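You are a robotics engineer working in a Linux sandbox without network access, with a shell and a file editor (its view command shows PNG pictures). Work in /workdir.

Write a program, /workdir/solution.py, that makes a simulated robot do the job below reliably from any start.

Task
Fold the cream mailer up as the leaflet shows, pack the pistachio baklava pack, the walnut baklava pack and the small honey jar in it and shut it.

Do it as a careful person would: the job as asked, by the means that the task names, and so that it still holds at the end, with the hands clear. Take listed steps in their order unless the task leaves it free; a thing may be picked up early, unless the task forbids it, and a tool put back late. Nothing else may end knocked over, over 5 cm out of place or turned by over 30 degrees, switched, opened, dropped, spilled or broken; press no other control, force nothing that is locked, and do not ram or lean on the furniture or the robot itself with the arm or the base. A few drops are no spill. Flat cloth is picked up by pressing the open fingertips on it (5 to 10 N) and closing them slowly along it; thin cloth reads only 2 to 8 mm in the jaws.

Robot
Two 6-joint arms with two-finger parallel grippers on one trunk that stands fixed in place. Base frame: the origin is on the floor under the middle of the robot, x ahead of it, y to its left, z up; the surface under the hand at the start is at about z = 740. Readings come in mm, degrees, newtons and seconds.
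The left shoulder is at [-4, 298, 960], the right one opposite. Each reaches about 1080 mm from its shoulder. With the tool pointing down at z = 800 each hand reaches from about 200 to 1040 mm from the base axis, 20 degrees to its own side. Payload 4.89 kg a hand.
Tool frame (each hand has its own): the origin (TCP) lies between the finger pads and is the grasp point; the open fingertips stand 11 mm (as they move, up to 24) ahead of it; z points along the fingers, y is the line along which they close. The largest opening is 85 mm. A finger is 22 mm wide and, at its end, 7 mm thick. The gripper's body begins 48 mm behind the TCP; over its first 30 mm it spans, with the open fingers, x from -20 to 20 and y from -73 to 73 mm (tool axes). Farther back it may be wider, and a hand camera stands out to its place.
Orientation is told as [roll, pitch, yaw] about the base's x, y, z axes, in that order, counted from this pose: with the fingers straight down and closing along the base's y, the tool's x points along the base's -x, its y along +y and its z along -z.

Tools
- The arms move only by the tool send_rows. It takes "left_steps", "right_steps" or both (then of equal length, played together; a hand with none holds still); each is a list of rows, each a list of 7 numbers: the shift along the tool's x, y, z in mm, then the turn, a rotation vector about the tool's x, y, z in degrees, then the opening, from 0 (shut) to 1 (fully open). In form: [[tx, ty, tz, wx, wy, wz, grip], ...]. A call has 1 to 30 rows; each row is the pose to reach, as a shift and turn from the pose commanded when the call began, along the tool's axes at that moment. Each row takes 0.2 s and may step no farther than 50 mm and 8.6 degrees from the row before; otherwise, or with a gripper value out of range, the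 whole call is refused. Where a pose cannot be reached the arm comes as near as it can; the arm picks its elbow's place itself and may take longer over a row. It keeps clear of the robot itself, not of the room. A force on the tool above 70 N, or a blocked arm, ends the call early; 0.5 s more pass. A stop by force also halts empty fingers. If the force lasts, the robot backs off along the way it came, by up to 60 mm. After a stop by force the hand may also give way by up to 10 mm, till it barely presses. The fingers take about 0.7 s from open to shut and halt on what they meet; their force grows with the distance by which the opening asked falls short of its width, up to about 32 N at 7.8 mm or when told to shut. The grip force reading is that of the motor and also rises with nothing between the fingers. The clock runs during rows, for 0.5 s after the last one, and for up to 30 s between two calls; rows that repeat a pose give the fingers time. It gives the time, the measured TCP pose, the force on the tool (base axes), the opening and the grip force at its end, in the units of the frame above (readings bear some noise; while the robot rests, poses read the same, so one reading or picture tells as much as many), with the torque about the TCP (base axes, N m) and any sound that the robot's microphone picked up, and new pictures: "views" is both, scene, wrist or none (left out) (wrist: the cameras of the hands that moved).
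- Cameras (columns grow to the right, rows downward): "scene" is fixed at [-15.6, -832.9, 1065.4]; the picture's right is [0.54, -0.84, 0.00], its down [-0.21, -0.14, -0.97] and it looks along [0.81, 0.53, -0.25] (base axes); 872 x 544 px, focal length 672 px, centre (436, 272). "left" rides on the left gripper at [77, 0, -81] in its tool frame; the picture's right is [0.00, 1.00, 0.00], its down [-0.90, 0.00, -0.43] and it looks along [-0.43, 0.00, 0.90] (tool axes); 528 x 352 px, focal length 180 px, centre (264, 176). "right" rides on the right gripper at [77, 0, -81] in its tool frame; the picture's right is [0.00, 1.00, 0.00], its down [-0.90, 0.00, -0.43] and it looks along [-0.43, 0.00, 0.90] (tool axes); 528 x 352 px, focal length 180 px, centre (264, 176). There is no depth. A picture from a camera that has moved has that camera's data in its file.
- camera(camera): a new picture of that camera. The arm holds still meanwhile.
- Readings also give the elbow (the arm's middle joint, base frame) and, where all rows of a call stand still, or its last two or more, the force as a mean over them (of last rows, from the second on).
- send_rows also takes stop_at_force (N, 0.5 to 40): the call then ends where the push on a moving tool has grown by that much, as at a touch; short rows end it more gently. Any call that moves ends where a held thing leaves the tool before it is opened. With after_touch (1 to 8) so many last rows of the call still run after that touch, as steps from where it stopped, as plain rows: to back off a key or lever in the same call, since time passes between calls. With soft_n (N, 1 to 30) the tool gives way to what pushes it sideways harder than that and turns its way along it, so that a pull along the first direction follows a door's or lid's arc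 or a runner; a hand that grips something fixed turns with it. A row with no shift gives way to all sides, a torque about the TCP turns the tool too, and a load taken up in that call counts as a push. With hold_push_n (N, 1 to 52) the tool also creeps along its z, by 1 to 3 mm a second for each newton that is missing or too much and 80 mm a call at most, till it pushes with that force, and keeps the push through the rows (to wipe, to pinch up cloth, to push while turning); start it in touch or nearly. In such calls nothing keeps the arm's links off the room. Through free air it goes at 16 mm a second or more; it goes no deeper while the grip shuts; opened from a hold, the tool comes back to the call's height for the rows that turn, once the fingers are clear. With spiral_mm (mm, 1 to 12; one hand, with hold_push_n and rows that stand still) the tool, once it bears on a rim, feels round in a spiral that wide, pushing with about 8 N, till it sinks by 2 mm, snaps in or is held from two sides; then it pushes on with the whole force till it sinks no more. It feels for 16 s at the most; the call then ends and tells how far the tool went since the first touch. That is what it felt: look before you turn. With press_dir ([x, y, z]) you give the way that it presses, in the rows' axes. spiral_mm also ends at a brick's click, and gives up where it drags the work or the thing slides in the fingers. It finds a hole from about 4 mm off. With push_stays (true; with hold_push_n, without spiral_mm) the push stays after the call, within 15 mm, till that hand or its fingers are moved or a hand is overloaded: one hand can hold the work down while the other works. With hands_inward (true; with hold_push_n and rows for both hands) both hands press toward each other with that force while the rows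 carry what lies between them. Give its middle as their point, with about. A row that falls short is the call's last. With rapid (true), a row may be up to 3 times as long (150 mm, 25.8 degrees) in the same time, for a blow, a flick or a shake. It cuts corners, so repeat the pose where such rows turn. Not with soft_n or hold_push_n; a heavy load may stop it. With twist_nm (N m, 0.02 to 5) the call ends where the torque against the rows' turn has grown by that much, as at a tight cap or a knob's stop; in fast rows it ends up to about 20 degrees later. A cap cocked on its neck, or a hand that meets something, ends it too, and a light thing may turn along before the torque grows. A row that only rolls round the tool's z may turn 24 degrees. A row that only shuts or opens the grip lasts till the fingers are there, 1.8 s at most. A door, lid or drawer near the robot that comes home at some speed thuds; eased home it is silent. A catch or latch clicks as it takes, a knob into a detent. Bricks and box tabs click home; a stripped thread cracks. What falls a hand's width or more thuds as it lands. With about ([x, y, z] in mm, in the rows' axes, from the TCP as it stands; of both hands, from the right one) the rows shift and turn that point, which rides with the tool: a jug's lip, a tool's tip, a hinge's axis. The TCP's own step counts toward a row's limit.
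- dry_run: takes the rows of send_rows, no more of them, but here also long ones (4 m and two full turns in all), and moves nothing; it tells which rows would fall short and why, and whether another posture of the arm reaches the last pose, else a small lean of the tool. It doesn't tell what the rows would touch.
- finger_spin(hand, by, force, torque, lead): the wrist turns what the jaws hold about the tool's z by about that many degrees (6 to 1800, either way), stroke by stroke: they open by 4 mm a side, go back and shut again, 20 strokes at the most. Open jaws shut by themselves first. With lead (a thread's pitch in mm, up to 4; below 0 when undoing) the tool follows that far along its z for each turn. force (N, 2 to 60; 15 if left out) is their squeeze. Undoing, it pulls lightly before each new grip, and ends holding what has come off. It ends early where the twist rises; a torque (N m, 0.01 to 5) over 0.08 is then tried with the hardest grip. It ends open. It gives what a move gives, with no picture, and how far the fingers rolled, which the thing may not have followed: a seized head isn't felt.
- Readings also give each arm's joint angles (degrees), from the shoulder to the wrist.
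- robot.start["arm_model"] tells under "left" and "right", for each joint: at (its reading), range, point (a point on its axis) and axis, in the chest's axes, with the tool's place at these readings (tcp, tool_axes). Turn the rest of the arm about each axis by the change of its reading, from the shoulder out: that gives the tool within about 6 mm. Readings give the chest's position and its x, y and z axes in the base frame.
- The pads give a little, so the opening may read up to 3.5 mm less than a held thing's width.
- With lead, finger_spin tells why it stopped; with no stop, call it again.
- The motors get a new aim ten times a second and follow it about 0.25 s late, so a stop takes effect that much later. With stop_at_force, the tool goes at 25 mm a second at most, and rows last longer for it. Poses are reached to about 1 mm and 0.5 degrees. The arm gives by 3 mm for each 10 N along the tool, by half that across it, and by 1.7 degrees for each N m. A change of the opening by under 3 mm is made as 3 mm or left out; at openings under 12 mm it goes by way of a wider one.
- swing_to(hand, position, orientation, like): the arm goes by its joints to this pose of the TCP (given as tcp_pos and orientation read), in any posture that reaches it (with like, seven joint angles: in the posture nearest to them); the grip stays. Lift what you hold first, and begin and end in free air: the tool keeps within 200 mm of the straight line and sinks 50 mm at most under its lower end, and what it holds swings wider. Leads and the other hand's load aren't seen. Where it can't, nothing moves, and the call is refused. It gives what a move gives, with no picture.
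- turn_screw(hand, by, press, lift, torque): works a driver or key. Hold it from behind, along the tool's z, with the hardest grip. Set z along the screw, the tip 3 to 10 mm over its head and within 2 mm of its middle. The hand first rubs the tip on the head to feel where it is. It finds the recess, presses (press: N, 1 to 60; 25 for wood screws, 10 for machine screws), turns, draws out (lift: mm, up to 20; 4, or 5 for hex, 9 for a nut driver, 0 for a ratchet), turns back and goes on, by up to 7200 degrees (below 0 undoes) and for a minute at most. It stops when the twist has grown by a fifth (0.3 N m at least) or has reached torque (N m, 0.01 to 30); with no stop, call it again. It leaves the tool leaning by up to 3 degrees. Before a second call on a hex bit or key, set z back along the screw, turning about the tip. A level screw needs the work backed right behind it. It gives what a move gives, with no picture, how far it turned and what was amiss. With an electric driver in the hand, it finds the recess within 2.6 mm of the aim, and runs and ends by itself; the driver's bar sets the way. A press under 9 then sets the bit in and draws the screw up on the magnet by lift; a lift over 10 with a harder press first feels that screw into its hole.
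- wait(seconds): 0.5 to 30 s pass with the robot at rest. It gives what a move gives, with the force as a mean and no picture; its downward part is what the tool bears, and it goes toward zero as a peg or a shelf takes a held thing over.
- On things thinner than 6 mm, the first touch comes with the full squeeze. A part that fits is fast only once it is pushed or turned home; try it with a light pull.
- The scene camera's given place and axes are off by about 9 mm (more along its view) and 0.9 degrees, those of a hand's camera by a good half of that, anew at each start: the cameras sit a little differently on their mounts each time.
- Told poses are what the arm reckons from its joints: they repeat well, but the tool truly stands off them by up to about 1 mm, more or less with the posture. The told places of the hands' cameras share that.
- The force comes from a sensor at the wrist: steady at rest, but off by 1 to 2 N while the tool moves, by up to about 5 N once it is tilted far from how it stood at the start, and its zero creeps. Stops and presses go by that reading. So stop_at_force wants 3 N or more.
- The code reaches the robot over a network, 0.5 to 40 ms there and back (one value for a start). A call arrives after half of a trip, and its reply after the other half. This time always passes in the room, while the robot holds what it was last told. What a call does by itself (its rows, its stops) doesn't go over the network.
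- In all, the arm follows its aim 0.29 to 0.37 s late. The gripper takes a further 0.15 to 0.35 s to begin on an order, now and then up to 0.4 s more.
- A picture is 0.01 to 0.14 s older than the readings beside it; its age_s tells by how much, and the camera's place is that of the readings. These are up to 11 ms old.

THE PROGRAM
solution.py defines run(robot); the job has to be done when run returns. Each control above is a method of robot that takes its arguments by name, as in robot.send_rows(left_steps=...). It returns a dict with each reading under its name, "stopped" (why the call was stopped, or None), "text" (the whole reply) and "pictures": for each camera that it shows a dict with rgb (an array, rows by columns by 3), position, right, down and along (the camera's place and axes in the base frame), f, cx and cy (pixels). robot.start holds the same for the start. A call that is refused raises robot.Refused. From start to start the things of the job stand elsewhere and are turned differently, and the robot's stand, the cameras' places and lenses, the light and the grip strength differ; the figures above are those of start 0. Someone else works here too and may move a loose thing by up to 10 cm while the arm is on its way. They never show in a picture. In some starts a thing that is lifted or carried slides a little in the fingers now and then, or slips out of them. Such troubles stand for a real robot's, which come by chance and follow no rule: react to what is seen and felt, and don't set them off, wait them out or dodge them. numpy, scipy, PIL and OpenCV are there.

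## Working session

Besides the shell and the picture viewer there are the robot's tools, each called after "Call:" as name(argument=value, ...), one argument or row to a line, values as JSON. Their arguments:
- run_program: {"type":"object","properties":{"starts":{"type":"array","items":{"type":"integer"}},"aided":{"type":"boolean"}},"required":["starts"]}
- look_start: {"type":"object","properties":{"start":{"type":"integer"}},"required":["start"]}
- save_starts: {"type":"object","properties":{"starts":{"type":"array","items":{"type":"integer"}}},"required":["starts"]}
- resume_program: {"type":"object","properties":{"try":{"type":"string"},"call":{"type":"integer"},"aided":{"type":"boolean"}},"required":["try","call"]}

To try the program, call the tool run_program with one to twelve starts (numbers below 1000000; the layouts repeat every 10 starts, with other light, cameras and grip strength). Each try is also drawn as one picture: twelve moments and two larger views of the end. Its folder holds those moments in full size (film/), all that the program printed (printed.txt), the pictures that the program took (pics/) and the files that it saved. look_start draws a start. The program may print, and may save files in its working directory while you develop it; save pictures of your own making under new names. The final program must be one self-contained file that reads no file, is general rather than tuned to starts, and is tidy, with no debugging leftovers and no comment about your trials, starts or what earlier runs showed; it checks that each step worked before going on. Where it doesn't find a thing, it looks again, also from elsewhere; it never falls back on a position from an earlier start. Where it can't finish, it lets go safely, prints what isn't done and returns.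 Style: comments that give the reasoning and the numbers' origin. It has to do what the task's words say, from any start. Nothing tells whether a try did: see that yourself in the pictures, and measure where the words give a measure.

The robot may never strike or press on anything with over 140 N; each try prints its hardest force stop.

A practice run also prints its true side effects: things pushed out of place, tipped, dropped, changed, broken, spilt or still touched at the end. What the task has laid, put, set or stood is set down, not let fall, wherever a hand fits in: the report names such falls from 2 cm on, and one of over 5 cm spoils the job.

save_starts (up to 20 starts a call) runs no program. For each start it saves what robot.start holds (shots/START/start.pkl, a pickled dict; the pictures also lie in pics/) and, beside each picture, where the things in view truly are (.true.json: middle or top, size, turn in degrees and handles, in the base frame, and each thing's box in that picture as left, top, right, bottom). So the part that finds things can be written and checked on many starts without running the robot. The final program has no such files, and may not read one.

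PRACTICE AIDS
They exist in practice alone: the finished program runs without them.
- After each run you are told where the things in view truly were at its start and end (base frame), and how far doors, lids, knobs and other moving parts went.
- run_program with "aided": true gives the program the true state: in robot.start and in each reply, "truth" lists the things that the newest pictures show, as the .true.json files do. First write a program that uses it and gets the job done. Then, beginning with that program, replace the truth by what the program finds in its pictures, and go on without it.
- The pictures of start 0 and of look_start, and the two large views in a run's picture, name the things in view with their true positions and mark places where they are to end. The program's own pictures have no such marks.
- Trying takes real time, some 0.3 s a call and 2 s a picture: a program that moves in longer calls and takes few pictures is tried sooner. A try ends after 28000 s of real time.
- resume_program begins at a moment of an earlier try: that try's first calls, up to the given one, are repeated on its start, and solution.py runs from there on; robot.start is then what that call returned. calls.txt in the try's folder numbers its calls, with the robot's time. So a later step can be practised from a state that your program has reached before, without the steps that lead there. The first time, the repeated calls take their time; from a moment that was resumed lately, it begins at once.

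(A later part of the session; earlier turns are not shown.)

```bash
cd /workdir && wc -l src/*.py && cat src/60_job.py
```

```text
   210 src/10_geom.py
    75 src/20_card.py
    24 src/25_push.py
   211 src/30_vision.py
   119 src/35_items.py
   139 src/37_folded.py
   150 src/40_arms.py
   205 src/45_moves.py
   286 src/50_scene.py
   165 src/55_carry.py
   552 src/60_job.py
    23 src/70_run.py
  2159 total


# ---------------------------------------------------------------- the job

IN_THE_WAY = -np.inf        # the readiness of a thing that the card or a hand would sweep away


class Job(Carrier):
    """The leaflet's steps, the packing and the shutting."""

    def __init__(self, robot):
        super().__init__(robot)
        self.side = 1           # the side from which the back wall is raised; the other hand faces the front
        self.holder = None      # the side whose hand is pinning the card down
        self.folding_place = self.packing_place = None
        self.swept = None       # points of the table that the work will pass over
        self.contents = {}      # name: pose in the box

    def work(self, side, poses, gap=0, stride=12.0, **options):
        """Lead a hand through right-hand poses in the box frame, mirrored to its `side`."""
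        return self.arms.move(HAND_OF[side], [(*self.in_base(side, *p[:2]), p[2] if len(p) > 2 else gap)
                                              for p in poses], stride, **options)

    def approach(self, side, pose, offset, gap=0):
        """Travel to a stand-off `offset` (box frame) from a pose."""
        self.travel(HAND_OF[side], *self.in_base(side, pose[0] + offset, pose[1]), gap)

    def leave(self, side, offset):
        self.arms.shift(HAND_OF[side], turn(Z, self.box[2]) @ (np.array(offset) * [side, 1, 1]))

    def edge_y(self, x=0.0):
        """Where the table's edge passes under the box frame's line at x."""
        a, b = relative(self.box, on_table(self.edge, [[0, 0, 0], [100, 0, 0]]))
        return a[1] + (x - a[0]) * (b[1] - a[1]) / (b[0] - a[0])

    # ------------------------------------------------------------ to the table's edge

    def choose_place(self, places, poses, start, angles):
        """The (place, side) that leaves the arms most reach and the things most room.

        `places` are (pose, cost), `poses` gives the hands' poses there for a side. Also gives the
        points low over the table that the card and the hands will sweep.
        """
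        things = cKDTree(np.vstack([thing_points(*item) for item in self.things.items()])[:, :2])
        card, options = card_points(angles), []
        card = card[card[:, 2] < 50][::3]
        for (place, cost), side in product(places, poses):
            grips = [(HAND_OF[s], self.in_base(s, *pose[:2], place)) for s, pose in poses[side]]
            spare = min(spare_reach(hand, *pose) for hand, pose in grips)
            if spare > -20:
                hands = np.vstack([hand_points(*pose, 0) for _, pose in grips])
                sliding = [on_table(p, card) for p in glide(start, place, 8)[1:]]
                swept = np.vstack([hands[hands[:, 2] < TABLE + 50], *sliding])[:, :2]
                room = min(things.query(swept, distance_upper_bound=40)[0].min(), 40)
                # Reach counts most, since things that are in the way can be moved.
                merit = min(spare, 30) + 0.15 * min(spare, 70) + 0.6 * min(room, 25) - cost
                options.append((merit, place, side, swept))
        if not options:
            raise Trouble('the arms reach no place to work at')
        print('place', max(options, key=first)[:3])      # dev
        return max(options, key=first)[1:]

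    def choose_places(self):
        """Where to fold (at the table's edge) and where to pack and shut (wholly on the table)."""
        def by_edge(x, y, yaw=0):
            return np.r_[on_table(self.edge, [x, y, 0])[:2], self.edge[2] + yaw]

        here = relative(self.edge, on_table(self.box, np.zeros(3)))[0]
        places = [(by_edge(here + x, -EDGE_Y), 0.01 * abs(x)) for x in range(-200, 201, 10)]
        poses = {side: folding_poses(side) for side in HAND_OF}
        self.folding_place, self.side, swept = self.choose_place(places, poses, self.box, {})
        here = relative(self.edge, on_table(self.folding_place, np.zeros(3)))[0]
        places = [(by_edge(here + x, 20 + abs(turn(Z, yaw)[1]) @ [OUTER_X, WALL_Y, 0], yaw),
                   0.03 * abs(x) + 0.1 * abs(yaw)) for x in range(-60, 61, 20) for yaw in range(-50, 51, 5)]
        poses = {self.side: packing_poses(self.side)}
        self.packing_place, _, more = self.choose_place(places, poses, self.folding_place, UPRIGHT)
        self.swept = cKDTree(np.vstack([swept, more]))

    def readiness(self, name, pose):
        """The least margin for leaving a thing at a pose until it is packed."""
        box = self.packing_place
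        room = self.swept.query(thing_points(name, pose)[:, :2])[0].min()
        if room < 12:
            return IN_THE_WAY
        return best_way(self.ways_on_table(name, pose, on_table(box, card_points(UPRIGHT))),
                        self.ways_in_box(name, box, self.side))[0]

    def ready_place(self, name):
        """Ways to put a thing on a free spot beside the work, from where it can be packed.

        Failing that, ways to put it where the other hand can take it over, or None.
        """
        spots = [on_table(self.folding_place, [x, y, 0]) for x in range(-600, 601, 20) for y in range(20, 281, 20)]
        others = cKDTree(self.standing(without=name)[:, :2])
        radius = np.linalg.norm(THINGS[name][0][:, :2], axis=1).max()
        patch = np.vstack([np.c_[CIRCLE * r, np.zeros(len(CIRCLE))] for r in np.arange(10, radius + 40, 12)])
        spots = [p for p in spots if self.swept.query(p[:2])[0] > radius + 25 and others.query(p[:2])[0] > radius + 35
                 and relative(self.edge, p)[1] > radius + 20 and self.bare(p + patch)]

        def merit(spot):        # hands reach best between 450 and 750 mm from their shoulders
            off = min(abs(norm((spot - SHOULDER[hand])[:2]) - 600) for hand in HANDS)
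            return -max(off, 150) - 0.3 * norm(spot[:2] - self.packing_place[:2])

        def margins(ways):
            return {hand: max(ways[hand, tilt][0] for tilt in TILTS) for hand in HANDS}

        now, handover = margins(self.ways_on_table(name, self.things[name])), None
        able = [hand for hand in HANDS if now[hand] >= min(15, max(now.values()))]
        for spot, hand in product(sorted(spots, key=merit, reverse=True), able):
            pose = np.r_[spot[:2], np.degrees(np.arctan2(*(spot - SHOULDER[hand])[1::-1]))]
            goal = self.ways_on_table(name, pose)
            if margins(goal)[hand] > 25 and self.readiness(name, pose) > 25:
                print('  to', pose, relative(self.folding_place, on_table(pose, 0 * Z)))     # dev
                return goal
            if handover is None and len(able) == 1 and min(margins(goal).values()) > 15:
                handover = goal
        return handover

    def put_things_ready(self):
        """While the card still lies flat, move what is in its way or would be cut off by the upright lid."""
        for name in list(THINGS) * 4:
            print('ready?', name, self.readiness(name, self.things[name]))      # dev
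            goal = None if self.readiness(name, self.things[name]) > 12 else self.ready_place(name)
            if goal is not None:
                hand, place = self.pick_up(name, goal)
                self.set_down(hand, name, *place)
                self.find(name, [self.arms.view(hand)])
        for name, pose in self.things.items():
            if self.readiness(name, pose) == IN_THE_WAY:
                raise Trouble(f'there is no place to put the {name} ready')

    def slide_blank(self, target):
        """Slide and turn the flat blank under both fingertips, watching it follow."""
        arms, hand = self.arms, self.near_hand(target)
        side = 1 if hand == 'right' else -1
        self.park(OTHER[hand])
        # On the narrow side panels the table resists a turn less than the fingers' span can
        # give. Both fingertips must bear, so the hand leans only about their line.
        R = axes_from(leaning(Y, 8), -Y)
        pose = fingertip_on(np.array([TOP_X + 3, 12, CARD + 1]), -Z, R, 85), R
        self.approach(side, pose, 30 * Z, 85)
        self.work(side, [pose], 85, 15)
        arms.press(hand, 12)
        for _ in range(7):
            change = apart(self.box, target)
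            if norm(change[:2]) < 1.5 and abs(change[2]) < 0.6:
                break
            tcp, R = arms.aim[hand]
            grasp = relative(self.box, tcp)
            ahead = change * [1.2, 1.2, 1]      # the card slips and lags by about a quarter
            # The card only turns along while it slides, so a short way is made longer by small loops.
            direct = norm(on_table(self.box + ahead, grasp) - tcp)
            loops = int(np.clip(np.ceil((8 * abs(change[2]) - direct) / 44), 0, 3))
            way = [(on_table(self.box + u * ahead, grasp + 7 * (Y - turn(Z, 360 * loops * u) @ Y)),
                    turn(Z, u * ahead[2]) @ R) for u in np.linspace(0, 1, max(8 * loops, 4) + 1)[1:]]
            arms.move(hand, way, 8, rest=2, hold_push_n=12, press_dir=(R.T @ -Z).tolist(), push_stays=True)
            view = arms.view(hand)
            if self.angles:
                self.box, _, _, agreed = fit_mailer(view, self.box + 0.75 * ahead, self.angles, self.spreads(), 9, [0])
            else:
                guesses = [swung(self.box + share * ahead, arms.aim[hand][0], angle)
                           for share, angle in product((0.6, 0.75, 0.9), (0, 5, -5, 10, -10))]
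                self.box, agreed = max((fit_blank(view, guess) for guess in guesses), key=last)
            print('  slide', ahead, 'left', apart(self.box, target), 'agreed %.2f' % agreed, arms.force(hand), np.array(arms.readings[hand + '_moment']) @ turn(Z, self.box[2]) * 10)     # dev
            if agreed < 0.1:
                break
        arms.shift(hand, 40 * Z)
        if self.angles:
            self.see_box(side)
        else:
            self.see_blank(hand)

    def bring_to_edge(self, nearer=4, farther=4):
        """Flat card gives a finger no hold, so its front is slid out over the table's edge."""
        for _ in range(7):
            off = [self.edge_y(x) - EDGE_Y for x in (-150, 150)]
            print('edge', np.array(off))     # dev
            if -nearer < min(off) and max(off) < farther and norm((self.box - self.folding_place)[:2]) < 25:
                return
            self.slide_blank(self.folding_place)
        raise Trouble("the mailer is not at the table's edge")

    # ------------------------------------------------------------ steps 2 to 5: the walls

    def hold(self, side, pose, newtons):
        """Bear on the card with shut fingers; tells whether they got there without meeting anything."""
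        self.approach(side, pose, -120 * pose[1][:, 2])
        self.work(side, [(pose[0] + Z, pose[1])], stride=5, stop_at_force=8)
        self.holder = side
        arrived = norm(self.arms.pose(HAND_OF[side])[0] - self.in_base(side, *pose)[0]) < 8
        if arrived:
            self.arms.press(HAND_OF[side], newtons)
        return arrived

    def release(self):
        """Take the holding hand's load off straight up, so as not to drag the card, then back out."""
        if self.holder is not None:
            hand, self.holder = HAND_OF[self.holder], None
            tcp, R = self.arms.aim[hand]
            self.arms.fly(hand, [(tcp + k * Z, R) for k in (3, 6, 10)] + [(tcp + 20 * Z - 110 * R[:, 2], R)], 30)

    def pin_floor(self, side, pose=FLOOR_HOLD):
        """Have one hand press on the floor, as a crease takes ten times the mailer's weight."""
        for _ in range(4):
            hand = HAND_OF[side]
            if (self.holder == side and self.arms.force(hand)[2] > 20
                    and norm(self.arms.pose(hand)[0] - self.in_base(side, *pose)[0]) < 14):
                return
            self.release()
            self.hold(side, pose, 31)       # enough friction against the 5 N or so that bend a wall
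            self.see_box(-side)
        raise Trouble('the mailer cannot be held down')

    def overbend(self, side, keys, name, start, farther=0):
        """Push a wall over and let it come back; tells whether that went without a jolt.

        From 130 degrees on the ears bear on the side panels, which jolts the holding hand
        unless it goes slowly.
        """
        jolts, peak = self.arms.jolts, OVERBEND[name] + farther
        self.work(side, [pushing(keys, name, a) for a in np.r_[np.linspace(start, 121, 17), 124:peak:27j]])
        self.arms.wait(10)      # a crease held this long comes back 8 degrees less
        self.note('  peak')
        self.work(side, [pushing(keys, name, a) for a in np.linspace(peak - 7, 68, 12)])
        return self.arms.jolts == jolts

    def raise_back_wall(self):
        """Tip the blank up over the table's edge to get a finger under it, then bend the wall over.

        Tipping lets the blank slide some mm away from that finger, and each costs a degree of bend.
        """
        side, arms = self.side, self.arms
        self.bring_to_edge()
        before, edge, under = self.box, self.edge_y(), pushing(BACK_KEYS, 'back', 42)
        tilts = np.arange(0, max(38 - self.angles.get('back', 0), 1), 4)
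        self.approach(side, under, [110, 10, 40])
        self.approach(-side, see_saw(edge, 0), [0, -10, 25], 85)
        self.work(-side, [see_saw(edge, tilt) for tilt in tilts], 85, 6, rest=1)
        self.work(side, [(under[0] + [70, 10, 5], under[1]), under], rest=1)
        self.work(-side, [see_saw(edge, tilt - 6) for tilt in tilts[::-1]], 85, 6)
        arms.press(HAND_OF[-side], 28)
        self.holder = -side
        self.note('held')
        smooth = self.overbend(side, BACK_KEYS, 'back', 46, farther=2 * (len(tilts) > 1))
        self.leave(side, [90, 30, 60])
        self.release()
        self.angles.update({'back': 85, 'lid': -8, 'tuck': 0, ('wing', side): 8, ('wing', -side): 0,
                            ('back ear', 1): -17, ('back ear', -1): -17})
        self.see_box(side, 'back')
        return smooth and self.angles['back'] > 81 and norm(apart(before, self.box)[:2]) < 12

    def raise_front_wall(self):
        side = self.side
        self.bring_to_edge(9, 9)
        self.pin_floor(side, FRONT_HOLD)
        under = pushing(FRONT_KEYS, 'front', -20)
        self.approach(-side, under, [0, -35, -5])
        self.work(-side, [under])
        smooth = self.overbend(-side, FRONT_KEYS, 'front', -10)
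        self.leave(-side, [0, -50, 50])
        self.angles.update({'front': 87, ('front ear', 1): -27, ('front ear', -1): -27})
        self.see_box(-side, 'front')
        self.release()
        return smooth and self.angles['front'] > 83

    def fold_ear(self, side, name):
        """Sweep an ear round with a fingertip; from 165 degrees it comes back to about 92."""
        self.pin_floor(-side)
        entry = round_ear(name, EAR_KEYS[name][0][0])
        self.approach(side, entry, -55 * entry[1][:, 2])
        self.work(side, [round_ear(name, a) for a in np.linspace(EAR_KEYS[name][0][0], 148, 19)])
        self.arms.wait(2)
        tcp, R = round_ear(name, 58)
        self.work(side, [round_ear(name, a) for a in np.linspace(138, 58, 7)] + [(tcp - 100 * R[:, 2], R)], stride=20)
        self.angles[name, side] = 91
        self.see_box(side, (name, side))
        return self.angles[name, side] > 75

    def right_wall(self, side, name):
        """A crease stays wherever it is left within some 15 degrees, so a push sets a wall upright."""
        way = [pushing(WALL_KEYS[name], name, a) for a in (58, 70, 80, 88, 95)]
        away = [90, 30, 60] if name == 'back' else [0, -15, 50]
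        self.approach(side, way[0], away)
        self.work(side, way, rest=2)
        self.work(side, way[-2::-1])
        self.leave(side, away)
        self.angles[name] = 87

    def seat_tabs(self, side):
        """From astride a rolled wall, pinch its layers together and push its tabs into the floor's slots."""
        hand = HAND_OF[side]
        self.work(side, SIDE_PINCH, stride=3, rest=4)
        self.note('pinched %.1f' % self.arms.gap(hand))
        # Let go, the tabs may spring back onto the slots' rims. So the pads drag them in, slipping at 28 N.
        self.arms.press(hand, 30, 11)
        self.note('dragged')
        self.arms.grip(hand, ASTRIDE_SIDE[2])
        self.work(side, [OVER_SIDE, (STRIP_PRESS[0] + 10 * Z, STRIP_PRESS[1]), STRIP_PRESS], stride=20)
        self.arms.press(hand, 24, 11)       # the tabs click at about 6 N; more sets the wall square
        self.leave(side, [0, 0, 40])

    def roll_side(self, side):
        """Raise a side wall, roll it over the ears and press it till both its tabs click."""
        self.pin_floor(-side)
        if side == self.side:       # the first side's top strip then keeps both walls upright
            for name in WALL_KEYS:
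                if self.angles[name] < 83.5:
                    self.right_wall(side, name)
            self.see_box(side)
            self.pin_floor(-side)
        clicks = self.arms.clicks
        self.approach(side, SIDE_LIFT[0], [-10, -35, 10], 85)
        if self.work(side, SIDE_LIFT + SIDE_OVER + SIDE_DOWN, stride=8, stop_at_force=25)['stopped']:
            raise Trouble('a side wall sticks as it is rolled over')
        self.note('rolled')
        self.seat_tabs(side)
        if self.arms.clicks < clicks + 2:
            self.work(side, [OVER_SIDE], rest=3)
            if self.work(side, [ASTRIDE_SIDE], stop_at_force=8)['stopped']:
                self.work(side, [OVER_SIDE])
            else:
                self.seat_tabs(side)
        chain = [(name, side) for name in ('outer', 'top', 'inner')]
        self.angles.update(dict.fromkeys(chain + [(name, side) for name in EAR_KEYS], 90))
        if self.arms.clicks >= clicks + 2:
            self.see_box(side)
            return True
        self.angles.update({chain[1]: 40, chain[2]: 62})        # how they spring back if the tabs missed
        self.see_box(side, chain[0])
        outer = self.angles[chain[0]]
        if 20 < outer <= 82:        # the finger's path only suits a side that lies flat
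            raise Trouble("a side wall's tabs do not catch")
        self.angles.update(dict.fromkeys(chain, 90 if outer > 82 else 0))
        return outer > 82

    def fold_up(self):
        side = self.side
        insist('the back wall does not stand', self.raise_back_wall)
        self.mark('back')       # dev
        insist('the front wall does not stand', self.raise_front_wall)
        self.mark('front')      # dev
        for s, name in product((-side, side), EAR_KEYS):
            insist(f'a {name} is not folded in', self.fold_ear, s, name)
        self.mark('ears')       # dev
        for s in (side, -side):
            insist('a side wall does not lock', self.roll_side, s)
        self.release()

    # ------------------------------------------------------------ packing

    def move_box(self):
        """Draw the box by a side wall from the table's edge to where it is packed."""
        hand = HAND_OF[self.side]
        self.park(OTHER[hand])
        self.approach(self.side, WALL_GRIP, 60 * Z, WALL_GRIP[2])
        if not self.work(self.side, [WALL_GRIP], stride=5, stop_at_force=8)['stopped']:
            self.work(self.side, [(*WALL_GRIP[:2], 4)], rest=4)
            if self.arms.grips(hand):
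                way = [self.in_base(self.side, *WALL_GRIP[:2], box) for box in glide(self.box, self.packing_place, 10)]
                self.arms.move(hand, way, 8, rest=2)
                self.box = self.packing_place
        self.let_go(hand, WALL_GRIP[2])
        self.see_box(self.side)
        return self.in_place()

    def in_place(self):
        return norm(apart(self.box, self.packing_place) * [1, 1, 3]) < 30

    def see_inside(self, name):
        """A thing's pose in the box frame, mirrored as the hand poses are, or None if it is not in the box."""
        expected = np.r_[on_table(self.box, [self.side * JAR_X, JAR_Y, 0])[:2], 0]
        for skip in range(2):
            view = self.see_box(self.side, eyes=HIGH_EYES[skip:])
            seen = find_thing(view, name, self.edge, expected, CARD)
            self.inside(name, view, seen)       # dev
            if seen is not None:
                x, y, _ = relative(self.box, on_table(seen[0], np.zeros(3)))
                if abs(x) < WING_X and abs(y) < WALL_Y:
                    return np.array([self.side * x, y, wrap(seen[0][2] - self.box[2] - 90, 180)])
        return None

    def put_in(self, name):
        if not self.in_place():
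            insist('the box is not where it can be packed', self.move_box)
        hand, place = self.pick_up(name, self.ways_in_box(name, self.box, self.side))
        self.set_down(hand, name, *place, 80, turn(Z, self.box[2]) @ Y * -25)      # clear of the lid
        lost_at = self.things.pop(name)
        self.park(HAND_OF[-self.side])
        self.contents[name] = self.see_inside(name)
        if self.contents[name] is None:
            self.things[name] = lost_at
            self.find(name)
        return self.contents[name] is not None

    def nudge(self, name):
        """Push a pack aside along the floor; the light box may follow by a few mm."""
        side, (x, _, yaw), goal = self.side, self.contents[name], PACK_PLACES[name][1]
        entry = nudging(x + 7 + 11 * abs(np.tan(np.radians(yaw))))
        self.approach(side, entry, 65 * Z, entry[2])
        if not self.work(side, [entry], stride=5, stop_at_force=8)['stopped']:
            self.work(side, [nudging(goal)], stride=5, rest=2)
            self.work(side, [nudging(goal + 4)])
        self.leave(side, 70 * Z)
        seen = self.see_inside(name)
        if seen is not None:
            self.contents[name] = seen
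        return self.contents[name][0] < goal + 10

    def pack(self, name):
        insist(f'the {name} is not in the box', self.put_in, name)
        if name != JAR:
            insist(f'the {name} leaves no room for the rest', self.nudge, name)

    # ------------------------------------------------------------ steps 6 and 7: wings, tuck and lid

    def together(self, poses, gaps):
        """Lead both hands through mirrored poses, one row each."""
        gaps = np.broadcast_to(gaps, len(poses))
        self.arms.play({hand: [(*self.in_base(side, *pose), gap) for pose, gap in zip(poses, gaps)]
                        for side, hand in HAND_OF.items()})

    def fold_wings(self):
        """The least push slides the box, so the hands grip a wing each and bend them against each other."""
        path = [on_wing(*row) for row in finely(WING_PATH, 5)]
        tcp, R = astride_wing(5, self.angles['lid'])
        for side in HAND_OF:
            self.approach(side, (tcp, R), -45 * R[:, 2], 50)
        self.together([(tcp - back * R[:, 2], R) for back in (30, 15, 0, 0)], 50)
        self.together([(p, R) for p in np.linspace(tcp, path[0][0], 8)] + path[:1] * 3,
                      np.r_[np.linspace(46, 14, 8), 0, 0, 0])
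        self.note('gripped %.1f %.1f' % (self.arms.gap('left'), self.arms.gap('right')))
        if not all(CARD - 1.5 < self.arms.gap(hand) < CARD + 6 for hand in HANDS):
            self.together(path[:1] * 3 + [(path[0][0] - back * R[:, 2], R) for back in (20, 40, 60)], 50)
            self.see_box(self.side, 'lid', ('wing', 1), ('wing', -1))
            return False
        self.together(path[1:] + path[-1:], 0)
        self.note('wings')
        self.angles.update({'lid': 50, ('wing', 1): 88, ('wing', -1): 88})
        return True

    def leave_wing(self, side):
        tcp, R = on_wing(*WING_PATH[-1])
        self.work(side, [(tcp, R)], 32, rest=2)
        self.work(side, [(tcp - 50 * R[:, 2], R), (tcp - 75 * R[:, 2] + 65 * X, R)], 32, 15)

    def lower_lid(self):
        """The lid would spring open, so one hand keeps its wing till the other bears on the lid."""
        side = self.side
        self.leave_wing(-side)
        self.approach(-side, on_lid(48), [0, 12, 14])
        self.work(-side, [on_lid(48)], rest=1)
        self.leave_wing(side)
        self.work(-side, [on_lid(a) for a in range(52, 89, 4)], rest=1)
        self.angles['lid'] = 88
        if not self.hold(side, LID_HOLD, 7):
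            raise Trouble('the lid does not come down')
        self.leave(-side, 25 * Z)
        self.note('lowered')

    def bend_tuck(self):
        side = self.side
        self.approach(-side, TUCK_OVER_WALL[0], 10 * Z)
        self.work(-side, TUCK_OVER_WALL[:16], rest=3)
        self.note('bend')
        self.work(-side, TUCK_OVER_WALL[16:], rest=1)
        self.leave(-side, [0, -45, 10])
        self.leave(side, [0, 25, 35])
        self.holder = None
        self.angles.update({'lid': 69, 'tuck': 25})
        self.see_box(side, 'lid', 'tuck')

    def crease_tuck(self):
        side = self.side
        self.approach(side, BACK_STOP, [10, 25, 25])
        self.work(side, [BACK_STOP], rest=1)
        toggle = tuck_toggle(self.angles)
        self.approach(-side, toggle[0], [0, -10, 0])
        self.work(-side, toggle[:6], stride=5, rest=5)
        self.note('toggle')
        self.work(-side, toggle[6:], stride=7)
        self.angles.update({'lid': 44, 'tuck': 62})
        self.see_box(-side, 'lid', 'tuck')
        return self.angles['lid'] < 55 and self.angles['tuck'] > 48

    def tuck_in(self):
        """Steer the tuck in behind the front wall and press the lid home."""
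        side = self.side
        insist('the tuck is not bent in', self.crease_tuck)
        path = [on_tuck(*row, 25, 28) for row in finely(TUCK_PATH, 6)]
        self.approach(-side, path[0], [0, -5, 5])
        self.work(-side, path, stride=4, rest=1)
        self.note('tucked')
        tcp, R = path[-1]
        self.work(-side, [(tcp - y * Y, R) for y in (5, 10, 15, 25)] + [(tcp - 25 * Y + 50 * Z, R)])
        self.leave(side, [20, 30, 60])
        self.work(-side, [on_lid(58)], stride=20)
        self.work(-side, [on_lid(a) for a in np.linspace(61, 90, 12)], rest=1)
        self.arms.press(HAND_OF[-side], 10, 10)
        self.leave(-side, 60 * Z)
        self.angles.update({'lid': 90, 'tuck': 88})
        self.see_box(side, 'lid', 'tuck')
        # Only a tuck that is inside holds the lid down; by then little of it shows.
        return self.angles['lid'] > 84 and self.angles['tuck'] > 72

    def shut(self):
        if not self.in_place():
            insist('the box is not where it can be shut', self.move_box)
        insist('the wings cannot be gripped', self.fold_wings)
        self.lower_lid()
        self.bend_tuck()
        self.mark('bent')       # dev
        insist('the lid does not stay shut', self.tuck_in)

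    def clear_hand(self, hand):
        """Put back what the hand carries, let go of the card, back out and park."""
        arms = self.arms
        if arms.load[hand] is not None:
            self.set_down(hand, self.carried, *self.origin)
        self.release()
        tcp, R = arms.aim[hand]
        if tcp[2] < TABLE + 200:
            arms.move(hand, [(tcp, R, max(arms.opening[hand], 26))], rest=2)
            arms.move(hand, [(tcp - 80 * R[:, 2], R)], 12, stop_at_force=15)
        self.park(hand)


def insist(failure, step, *arguments):
    """Try a step, which tells whether it worked, up to three times."""
    if not any(step(*arguments) for _ in range(3)):
        raise Trouble(failure)


def glide(start, end, count):
    """Poses on the table along a straight slide."""
    return start + np.outer(np.linspace(0, 1, count), apart(start, end))


def folding_poses(side):
    """(hand's side, pose) for the most stretched and lowest poses at the table's edge."""
    tcp, R = pushing(BACK_KEYS, 'back', 42)
    poses = [(side, (tcp + [x, x / 7, 0], R)) for x in (0, 35, 70)] + [(side, pushing(BACK_KEYS, 'back', 60))]
    poses += [(-side, see_saw(EDGE_Y, tilt)) for tilt in (0, 36)]
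    tcp, R = round_ear('back ear', 58)
    return poses + [(s, pose) for s in (1, -1)
                    for pose in (FLOOR_HOLD, SIDE_LIFT[0], round_ear('back ear', -50), (tcp - 100 * R[:, 2], R))]


def packing_poses(side):
    """The same for packing and shutting."""
    poses = [(side, pose) for pose in (WALL_GRIP, nudging(-52), BACK_STOP)]
    poses += [(-side, pose) for pose in (tuck_toggle({})[5], on_tuck(*TUCK_PATH[1], 25, 28), on_lid(48))]
    return poses + [(s, pose) for s in (1, -1) for pose in (astride_wing(5, -10), on_wing(*WING_PATH[-1]))]
```

```bash
cd /workdir && cat src/45_moves.py && cat dev/extra.py && cat dev/steps.sh
```

```text
# ---------------------------------------------------------------- the folds, as hand poses
# All are given for the right hand in the box frame and mirrored for the left. The finger and
# camera directions come from a search for the widest clearance between the hand's boxes and
# the card, within both arms' reach.
#
# A crease springs back by 0.455 of its bend plus 4 degrees (measured by bending and letting
# go), so a wall has to be bent to about 150 degrees to stay upright.

EDGE_Y = -32.0      # the table's edge under the blank: the front wall and a strip hang over it


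def on_panel(angles, name, x, y):
    """A point of a panel's outer face (as placed in the flat blank), and the way into the card."""
    R, t = placed(angles)[name]
    return R @ [x, y, 0] + t, R[:, 2]


def pushing(keys, name, angle, angles=None):
    """Hand pose that holds a panel at `angle`; keys: (angle, x, y, fingers, camera)."""
    (x, y), R = between(keys, angle)
    return fingertip_on(*on_panel({**(angles or {}), name: angle}, name, x, y), R), R


def pressing(x, y, R, gap=0.0, height=0.0):
    """Hand pose with the fingertips on the lying card at (x, y), or `height` above it."""
    return fingertip_on(np.array([x, y, CARD + height]), -Z, R, gap), R


def from_front(lean):
    return axes_from(leaning(Y, lean), -Y)


# A side wall only rolls in between walls that stand at 83 to 91.5 degrees: the ears of a wall
# that leans out jam its top, and a wall that leans in catches its inner layer. These are the
# angles to which the hands go for that; hand and wall give by 9 (front) and 13 (back) of them.
OVERBEND = {'back': 163, 'front': 158}

# The hand slips under the wing like a spatula and works in toward the back wall itself.
BACK_KEYS = [(42, 77, 128, -0.86, -0.25, -0.45, -0.25, -0.52, 0.82),
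             (60, 77, 113, -0.87, -0.29, -0.40, -0.03, -0.73, 0.68),
             (90, 76, 106, -0.81, -0.29, -0.51, 0.05, -0.90, 0.43),
             (120, 55, 106, -0.69, -0.33, -0.65, 0.32, -0.94, 0.14),
             (150, 40, 106, -0.60, -0.31, -0.74, 0.54, -0.83, -0.10)]
FRONT_HAND = from_front(47)
FRONT_KEYS = [(angle, -14, y, *FRONT_HAND[:, 2], *FRONT_HAND[:, 0]) for angle, y in ((30, -107), (90, -101))]
FRONT_HOLD = pressing(46, 16, axes_from((-0.48, 0.16, -0.86), (0.22, -0.93, -0.29)))
FLOOR_HOLD = pressing(24, 9, axes_from((-0.38, 0.17, -0.91), (0.75, -0.51, -0.41)))
WALL_KEYS = {'back': BACK_KEYS, 'front': [(a, 55, -103, -0.2, 0.25, -0.95, 0, -1, 0) for a in (0, 1)]}

# The fingertips circle an ear's crease: (angle, radius, height, fingers, camera). They stay low,
# as a push high up tips the wall until the ear digs into the floor. The ear leads by 17 degrees.
# An overbent wall leaves its ears bent back by up to 33 degrees, so the finger starts behind that.
EAR_KEYS = {'back ear': [(-50, 76, 26, -0.50, 0.53, -0.68, 0.3, -0.6, -0.7),
                         (-39, 57, 22, -0.52, 0.50, -0.68, 0.3, -0.65, -0.7),
                         (-25, 54, 21, -0.55, 0.48, -0.68, 0.3, -0.7, -0.7),
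                         (30, 49, 18, -0.48, 0.37, -0.79, 0.3, -0.8, -0.6),
                         (90, 42, 14, -0.30, 0.28, -0.91, 0.5, -0.8, -0.4),
                         (148, 42, 15, -0.35, 0.33, -0.88, 0.4, -0.8, -0.4)],
            'front ear': [(-62, 46, 22, -0.12, 0.15, -0.98, 0, -1, 0),
                          (0, 42, 16, -0.15, 0.15, -0.98, 0, -1, 0),
                          (90, 42, 14, -0.28, 0.08, -0.96, 0, -1, 0),
                          (148, 42, 14, -0.36, -0.06, -0.93, 0, -1, 0)]}


def round_ear(name, angle):
    (radius, height), R = between(EAR_KEYS[name], angle)
    tips = ([EAR_X, WALL_Y, height] + turn(Z, -angle) @ X * radius) * [1, 1 if name == 'back ear' else -1, 1]
    return tips - tip_ahead(0) * R[:, 2], R


def see_saw(edge_y, tilt):
    """Open fingers astride the table's edge: one tips the blank up, the other lays it down again.

    The overbent lid later meets this hand and is bent back a little, which makes room.
    """
    tcp, R = pressing(0, -2, turn(Z, 30) @ from_front(58), 85, 0.5)
    return edge_y * Y + turn(X, tilt) @ tcp, turn(X, tilt) @ R


def jaws(inner_x, gap, y, z, lean, yaw=0):
    """Pose and opening with the tip of the inner pad, the one toward the box, at (inner_x, y, z)."""
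    R = turn(Z, yaw) @ from_front(lean)
    return np.array([inner_x, y, z]) + turn(Z, yaw) @ X * gap / 2 - tip_ahead(gap) * R[:, 2], R, gap


# One finger lifts the side from under its overhang and bends the top fold over; the other then
# comes down outside the wall and keeps it upright while the jaws shut on both layers.
SIDE_LIFT = [jaws(*row) for row in (
    (152, 85, -49, -32, 50, -22), (152, 85, -49, -8, 50, -22), (151, 85, -49, 6, 50, -22),
    (144, 85, -49, 21, 50, -22), (133, 85, -48, 32, 50, -18), (120, 85, -46, 40, 50, -10), (108, 85, -45, 45, 48))]
SIDE_OVER = [jaws(*row) for row in (
    (108, 85, -41, 75, 43), (106, 85, -35, 110, 36), (91, 85, -32, 114, 33), (77, 85, -28, 111, 30),
    (59, 85, -20, 95, 26), (48, 78, -10, 76, 22), (45, 66, -2, 62, 20))]
SIDE_DOWN = [jaws(*row) for row in (
    (45, 54, 4, 52, 20), (47, 49, 8, 42, 20), (52, 44, 8, 30, 20), (60, 36, 8, 20, 20), (67, 29, 8, 13, 20))]
SIDE_PINCH = [jaws(80, 14, 8, 13, 20), jaws(89, 0, 8, 13, 20)]
ASTRIDE_SIDE = jaws(75, 30, 8, 13, 20)
OVER_SIDE = ASTRIDE_SIDE[0] - 85 * ASTRIDE_SIDE[1][:, 2], *ASTRIDE_SIDE[1:]
STRIP_PRESS = pressing(86, 0, from_front(20), 0, 64)

WALL_GRIP = jaws(77, 26, -8, 44, 20)


# ---------------------------------------------------------------- packing and shutting, as hand poses

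UPRIGHT = {'back': 90, 'front': 90, 'lid': -10,
           **{(name, s): 90 for name in ('front ear', 'back ear', 'outer', 'top', 'inner') for s in (1, -1)}}
WIDTH = {PISTACHIO: 44, WALNUT: 44, JAR: 42}
# The knuckles fit between the side walls only near the middle. So each pack is set down there
# and pushed aside, which leaves the jar a place and the wings 6 mm: (x set down, x pushed to).
PACK_PLACES = {PISTACHIO: (-18, -52), WALNUT: (18, -7)}
# Midway between the second pack and the wing; toward the front, so that the knuckles clear the lid.
JAR_X, JAR_Y = 47, -10


def holding(name, pose, tilt, level=0.0):
    """Base-frame hand pose round a thing; the fingers close along the pose's x and lean toward its y.

    The grip is high on the thing, so that the fingers' links stay above the box's walls.
    """
    R = turn(Z, pose[2]) @ from_front(tilt)
    tips = on_table(pose, [0, 7 * np.sin(np.radians(tilt)), level + (19 if name == JAR else 13)])
    return tips - tip_ahead(WIDTH[name]) * R[:, 2], R


def nudging(x):
    """Fingers a little apart, flat against the side of a pack whose middle is at x."""
    R = axes_from(leaning(Y, 8), X)
    return np.array([x + 22 + 11, -1, 15]) - tip_ahead(14) * R[:, 2], R, 14


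def backstop(point, push, along, camera):
    """Shut fingertips against a wall, to keep the light box from sliding when pushed."""
    R = axes_from(along, camera)
    return fingertip_on(np.array(point), push, R), R


BACK_STOP = backstop([0, WALL_Y + CARD / 2, 45], -Y, (-0.4, -0.22, -0.89), (0.75, 0.65, 0))


def on_wing(wing, lid):
    """Jaws on a wing's upper corner, leaning 15 degrees away from the lid so as to clear the tuck."""
    F, t = placed({'back': 90, 'lid': lid, ('wing', 1): wing})['wing', 1]
    R = F @ axes_from(turn(Z, -15) @ -Y, X)
    return F @ [WING_X + 26, LID_Y + 73, CARD / 2] + t - tip_ahead(0) * R[:, 2], R


# (wing, lid): the wings' roots pass between the side walls once the lid is at 22 degrees.
WING_PATH = [(25, 14), (70, 12), (96, 14), (95, 30), (93, 52)]


def astride_wing(wing, lid):
    """Jaws round the wing where it stands, but already turned as they will grip it: that saves reach."""
    (tcp, R), turned = on_wing(wing, lid), on_wing(*WING_PATH[0])[1]
    return tcp + tip_ahead(0) * (R[:, 2] - turned[:, 2]), turned


def from_aside(lean):
    """As from the front, but also pointing inward, which suits the far arm's reach."""
    return turn(X, lean) @ turn(Y, 18) @ from_front(0)


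def rear_edge_at(point, lean):
    R = from_aside(lean)
    return point - R @ [-11, 0, tip_ahead(0)], R


def on_tuck(lid, tuck, lean, out):
    """The fingertips' rear edge on a spot of the tuck, `out` mm from its crease."""
    return rear_edge_at(on_panel({'back': 90, 'lid': lid, 'tuck': tuck}, 'tuck', 0, TUCK_Y + out)[0], lean)


# A push on the stiff tuck's face only shuts the lid, so the tuck is first bent over the front wall.
TUCK_OVER_WALL = [on_tuck(87, tuck, 10, 42) for tuck in (*range(-24, 69, 6), 50, 35, 20, 0, -25)]
# (lid, tuck): the tuck's edge clears the front wall while the lid is short of 59 degrees.
TUCK_PATH = [(42, 36), (43, 64), (53, 92), (55, 119), (71, 114)]


def tuck_toggle(angles):
    """The fingers' side pushes the tuck's edge toward the lid's hinge, and comes back.

    As in a toggle, that raises the lid and bends the tuck to 119 degrees. The fingertips' places
    are (y, z); they start 16 mm or more below that edge and pass over the front wall.
    """
    low = on_panel({'back': 90, 'lid': 69, **angles}, 'tuck', 0, 282)[0][2] - 16
    places = [(y, min(z, low)) for y, z in ((-112, 78), (-99, 78), (-87, 62))]
    places += [(-76, 58), (-64, 68), (-34, 69), (-60, 82), (-80, 96), (-95, 100)]
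    return [rear_edge_at(np.array([0, y, z]), 3) for y, z in places]


def on_lid(lid, out=95, lean=22, x=20):
    R = from_aside(lean)
    return fingertip_on(*on_panel({'back': 90, 'lid': lid}, 'lid', x, LID_Y + out), R), R


LID_HOLD = on_lid(88, 45, -8, 25)


def finely(path, step):
    """A table of angles with rows put in, so that none changes by more than `step` at a time."""
    path = np.array(path, float)
    return np.vstack([path[:1]] + [np.linspace(a, b, int(np.ceil(abs(b - a).max() / step)) + 1)[1:]
                                   for a, b in zip(path, path[1:])])
def keep(self, hand, v, fit, doubted):
    tb = true_box() if TRUTH else None
    KEEP.append(dict(camera=hand, picture=v.picture, hands={h: (*self.arms.pose(h), self.arms.gap(h)) for h in HANDS}, fix=self.arms.fix[hand], box=self.box.copy(), angles=dict(self.angles), tbox=tb, tang=true_angles(False), seen=list(true_angles()), edge=self.edge, things={n: TRUTH.get(n) for n in THINGS}, doubted=doubted, spreads=self.spreads(doubted), fit=tuple(fit)))
    def off(a, b): d = a - b; d[2] = wrap(d[2]); d[:2] = d[:2] @ turn(Z, b[2])[:2, :2]; return d
    T = true_angles()
    print('see', len(KEEP) - 1, hand[0], 'm %.2f' % fit.match, 'moved', off(fit.pose, self.box).round(), *(['err', off(fit.pose, tb).round(), ' '.join('%s%+.0f' % (short(n), fit.angles[n] - T[n]) for n in self.spreads(doubted) if n in T and abs(fit.angles[n] - T[n]) > 5), '|', changed()] if TRUTH else [' '.join('%s=%.0f' % (short(n), fit.angles[n]) for n in self.spreads(doubted) if abs(fit.angles[n] - self.angles[n]) > 3)]))
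Job.keep = keep
Job.mark = mark
def grab(self, hand, v, **more):
    KEEP.append(dict(camera=hand, picture=v.picture, hands={h: (*self.arms.pose(h), self.arms.gap(h)) for h in HANDS}, fix=self.arms.fix[hand], box=self.box.copy(), edge=self.edge, side=self.side, angles=dict(self.angles), tbox=true_box() if TRUTH else None, things={n: TRUTH.get(n) for n in THINGS}, **more))
def held(self, hand, name, tcp, R):
    if not self.arms.grips(hand): return print('  lost', name)
    v = self.arms.view(hand); load = self.arms.load[hand]; grab(self, hand, v, held=name, load=load)
    if name in SEEN:
        p, Q = self.arms.pose(hand); mid = (load.min(0) + load.max(0)) / 2; t = TRUTH[name]
        print('  held', len(KEEP) - 1, 'off (tool)', (np.array(t['centre']) - p) @ Q - mid, 'tilt', t.get('tilt'))
Job.held = held
def inside(self, name, v, seen):
    grab(self, HAND_OF[self.side], v, inside=name)
    t = TRUTH.get(name)
    print('  inside', len(KEEP) - 1, name[:4], None if seen is None else ('%.2f' % seen[1], relative(self.box, on_table(seen[0], 0 * Z))[:2]), 'true', relative(true_box(), t['centre']) if t else '')
Job.inside = inside
def slow_roll(j, side, box=None, every=3):
    if box: j.box = np.array(box)
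    h = HAND_OF[side]; a = j.arms; a.opening[h] = 85
    rows = a.steps(h, [(*j.in_base(side, *p[:2]), p[2]) for p in SIDE_LIFT + SIDE_OVER + SIDE_DOWN + SIDE_PINCH], 8)
    for i in [24] + list(range(24 + every, len(rows) + every, every)):
        part = rows[:i] if i == 24 else rows[i - every:i]
        a.play({h: part}); a.view(h); p, R, g = part[-1]
        j.note('row %d tip %s want %.0f gap %.1f' % (i, relative(j.box, p + tip_ahead(g) * R[:, 2]) - [side * g / 2, 0, 0], g, a.gap(h)), h)
def show(j):
    for c in ('left','right','scene'): j.arms.view(c)
    print('TRUE', true_box(), ' '.join('%s=%.1f' % (short(k), a) for k, a in true_angles(False).items()))
def rest_of_roll(j, side=1):
    h = HAND_OF[side]; p, R = j.arms.pose(h)
    print('gap', j.arms.gap(h), 'tcp in true box', relative(true_box(), p), 'nominal', SIDE_PINCH[-1][0], 'yaw', turn_vector(R @ j.in_base(side, *SIDE_PINCH[-1][:2], true_box())[1].T))
    tcp, R, gap = jaws(75, 30, 8, 13, 20)
    j.work(side, [(tcp, R)], gap, rest=2); j.note('opened'); show(j)
    above = STRIP_PRESS[0] + 10 * Z, STRIP_PRESS[1]
    j.work(side, [(tcp - 85 * R[:, 2], R, gap)], stride=20); show(j)
    j.work(side, [above, STRIP_PRESS], stride=20); show(j)
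    j.arms.press(h, 24, 11); j.note('pressed'); show(j); print('tip', relative(true_box(), j.arms.pose(h)[0]), STRIP_PRESS[0])
    j.leave(side, [0, 0, 40]); show(j)
def rock(j, side, dx, dy, n, N=24):
    h = HAND_OF[side]; tcp, R = j.arms.aim[h]; B = turn(Z, j.box[2])
    way = [(tcp + B @ [dx * s, dy * s, 0], R) for s in (1, 1, -1, -1) * n + (0,)]
    j.arms.move(h, way, rest=3, hold_push_n=N, press_dir=(R.T @ -Z).tolist(), push_stays=True)
    j.note('rocked %s %s' % (dx, dy)); show(j); print(relative(true_box(), j.arms.pose(h)[0]))
def chain(j, tag, side=1):
    j.arms.view('scene'); j.arms.view(HAND_OF[-side]); j.arms.view(HAND_OF[side]); T = true_angles(False); o, t, i = (T[n, side] for n in ('outer', 'top', 'inner')); r = np.radians(np.cumsum([o, t, i])); L = np.array([60.9, 6.9, 59])
    print(tag, 'o %.1f t %.1f i %.1f back %.1f foot x %.2f z %.2f' % (o, t, i, T['back'], 93.3 + L @ np.cos(r), 1.5 + L @ np.sin(r)), 'F', j.arms.force(HAND_OF[side]) @ turn(Z, j.box[2]), 'gap %.1f' % j.arms.gap(HAND_OF[side]), relative(j.box, j.arms.pose(HAND_OF[side])[0]))
def repinch(j, side=1, drags=(2, 4, 6)):
    h = HAND_OF[side]; j.leave(side, [0, 0, 20]); chain(j, 'left')
    tcp, R, gap = jaws(75, 30, 8, 13, 20)
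    j.work(side, [(tcp - 85 * R[:, 2], R, gap)], stride=20, rest=2); j.work(side, [(tcp, R, gap)], stride=10); chain(j, 'astride')
    j.work(side, SIDE_PINCH, stride=3, rest=4); chain(j, 'pinched')
    for d in drags:
        j.work(side, [jaws(89, 0, 8, 13 - d, 20)], rest=2); chain(j, 'drag %d' % d)
    j.work(side, [jaws(75, 30, 8, 13 - d, 20)], rest=2); chain(j, 'opened')
    above = STRIP_PRESS[0] + 10 * Z, STRIP_PRESS[1]
    j.work(side, [(tcp - 85 * R[:, 2], R, gap), above, STRIP_PRESS], stride=20); chain(j, 'over')
    j.arms.press(h, 24, 11); chain(j, 'pressed'); j.leave(side, [0, 0, 40]); chain(j, 'end')
def wall_help(j, side=1):
    chain(j, 'start'); j.release(); chain(j, 'released')
    way = [pushing(BACK_KEYS, 'back', a) for a in (58, 70, 80, 84, 88, 92, 96)]
    j.approach(-side, way[0], [90, 30, 60])
    j.work(-side, way[:2])
    for p in way[2:]:
        j.work(-side, [p], rest=2); chain(j, 'wall')
def repinch2(j, side=1, z=20, drags=(6, 10, 14, 18, 22), dx=0):
    h = HAND_OF[side]; j.leave(side, [0, 0, 20])
    tcp, R, gap = jaws(75, 30, 8, z, 20)
    j.work(side, [(tcp - 85 * R[:, 2], R, gap)], stride=20, rest=2); j.work(side, [(tcp, R, gap)], stride=10); chain(j, 'astride')
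    j.work(side, [jaws(80 + dx, 14, 8, z, 20), jaws(90 + dx, 0, 8, z, 20)], stride=3, rest=4); chain(j, 'pinched')
    for d in drags:
        j.work(side, [jaws(90 + dx, 0, 8, z - d, 20)], stride=2, rest=2); chain(j, 'drag %d' % d)
START="survey choose_places put_things_ready"
FOLD="fold_up"
PACK="j.pack(PISTACHIO) j.pack(WALNUT) j.pack(JAR)"
ALL="$START $FOLD $PACK shut"
```

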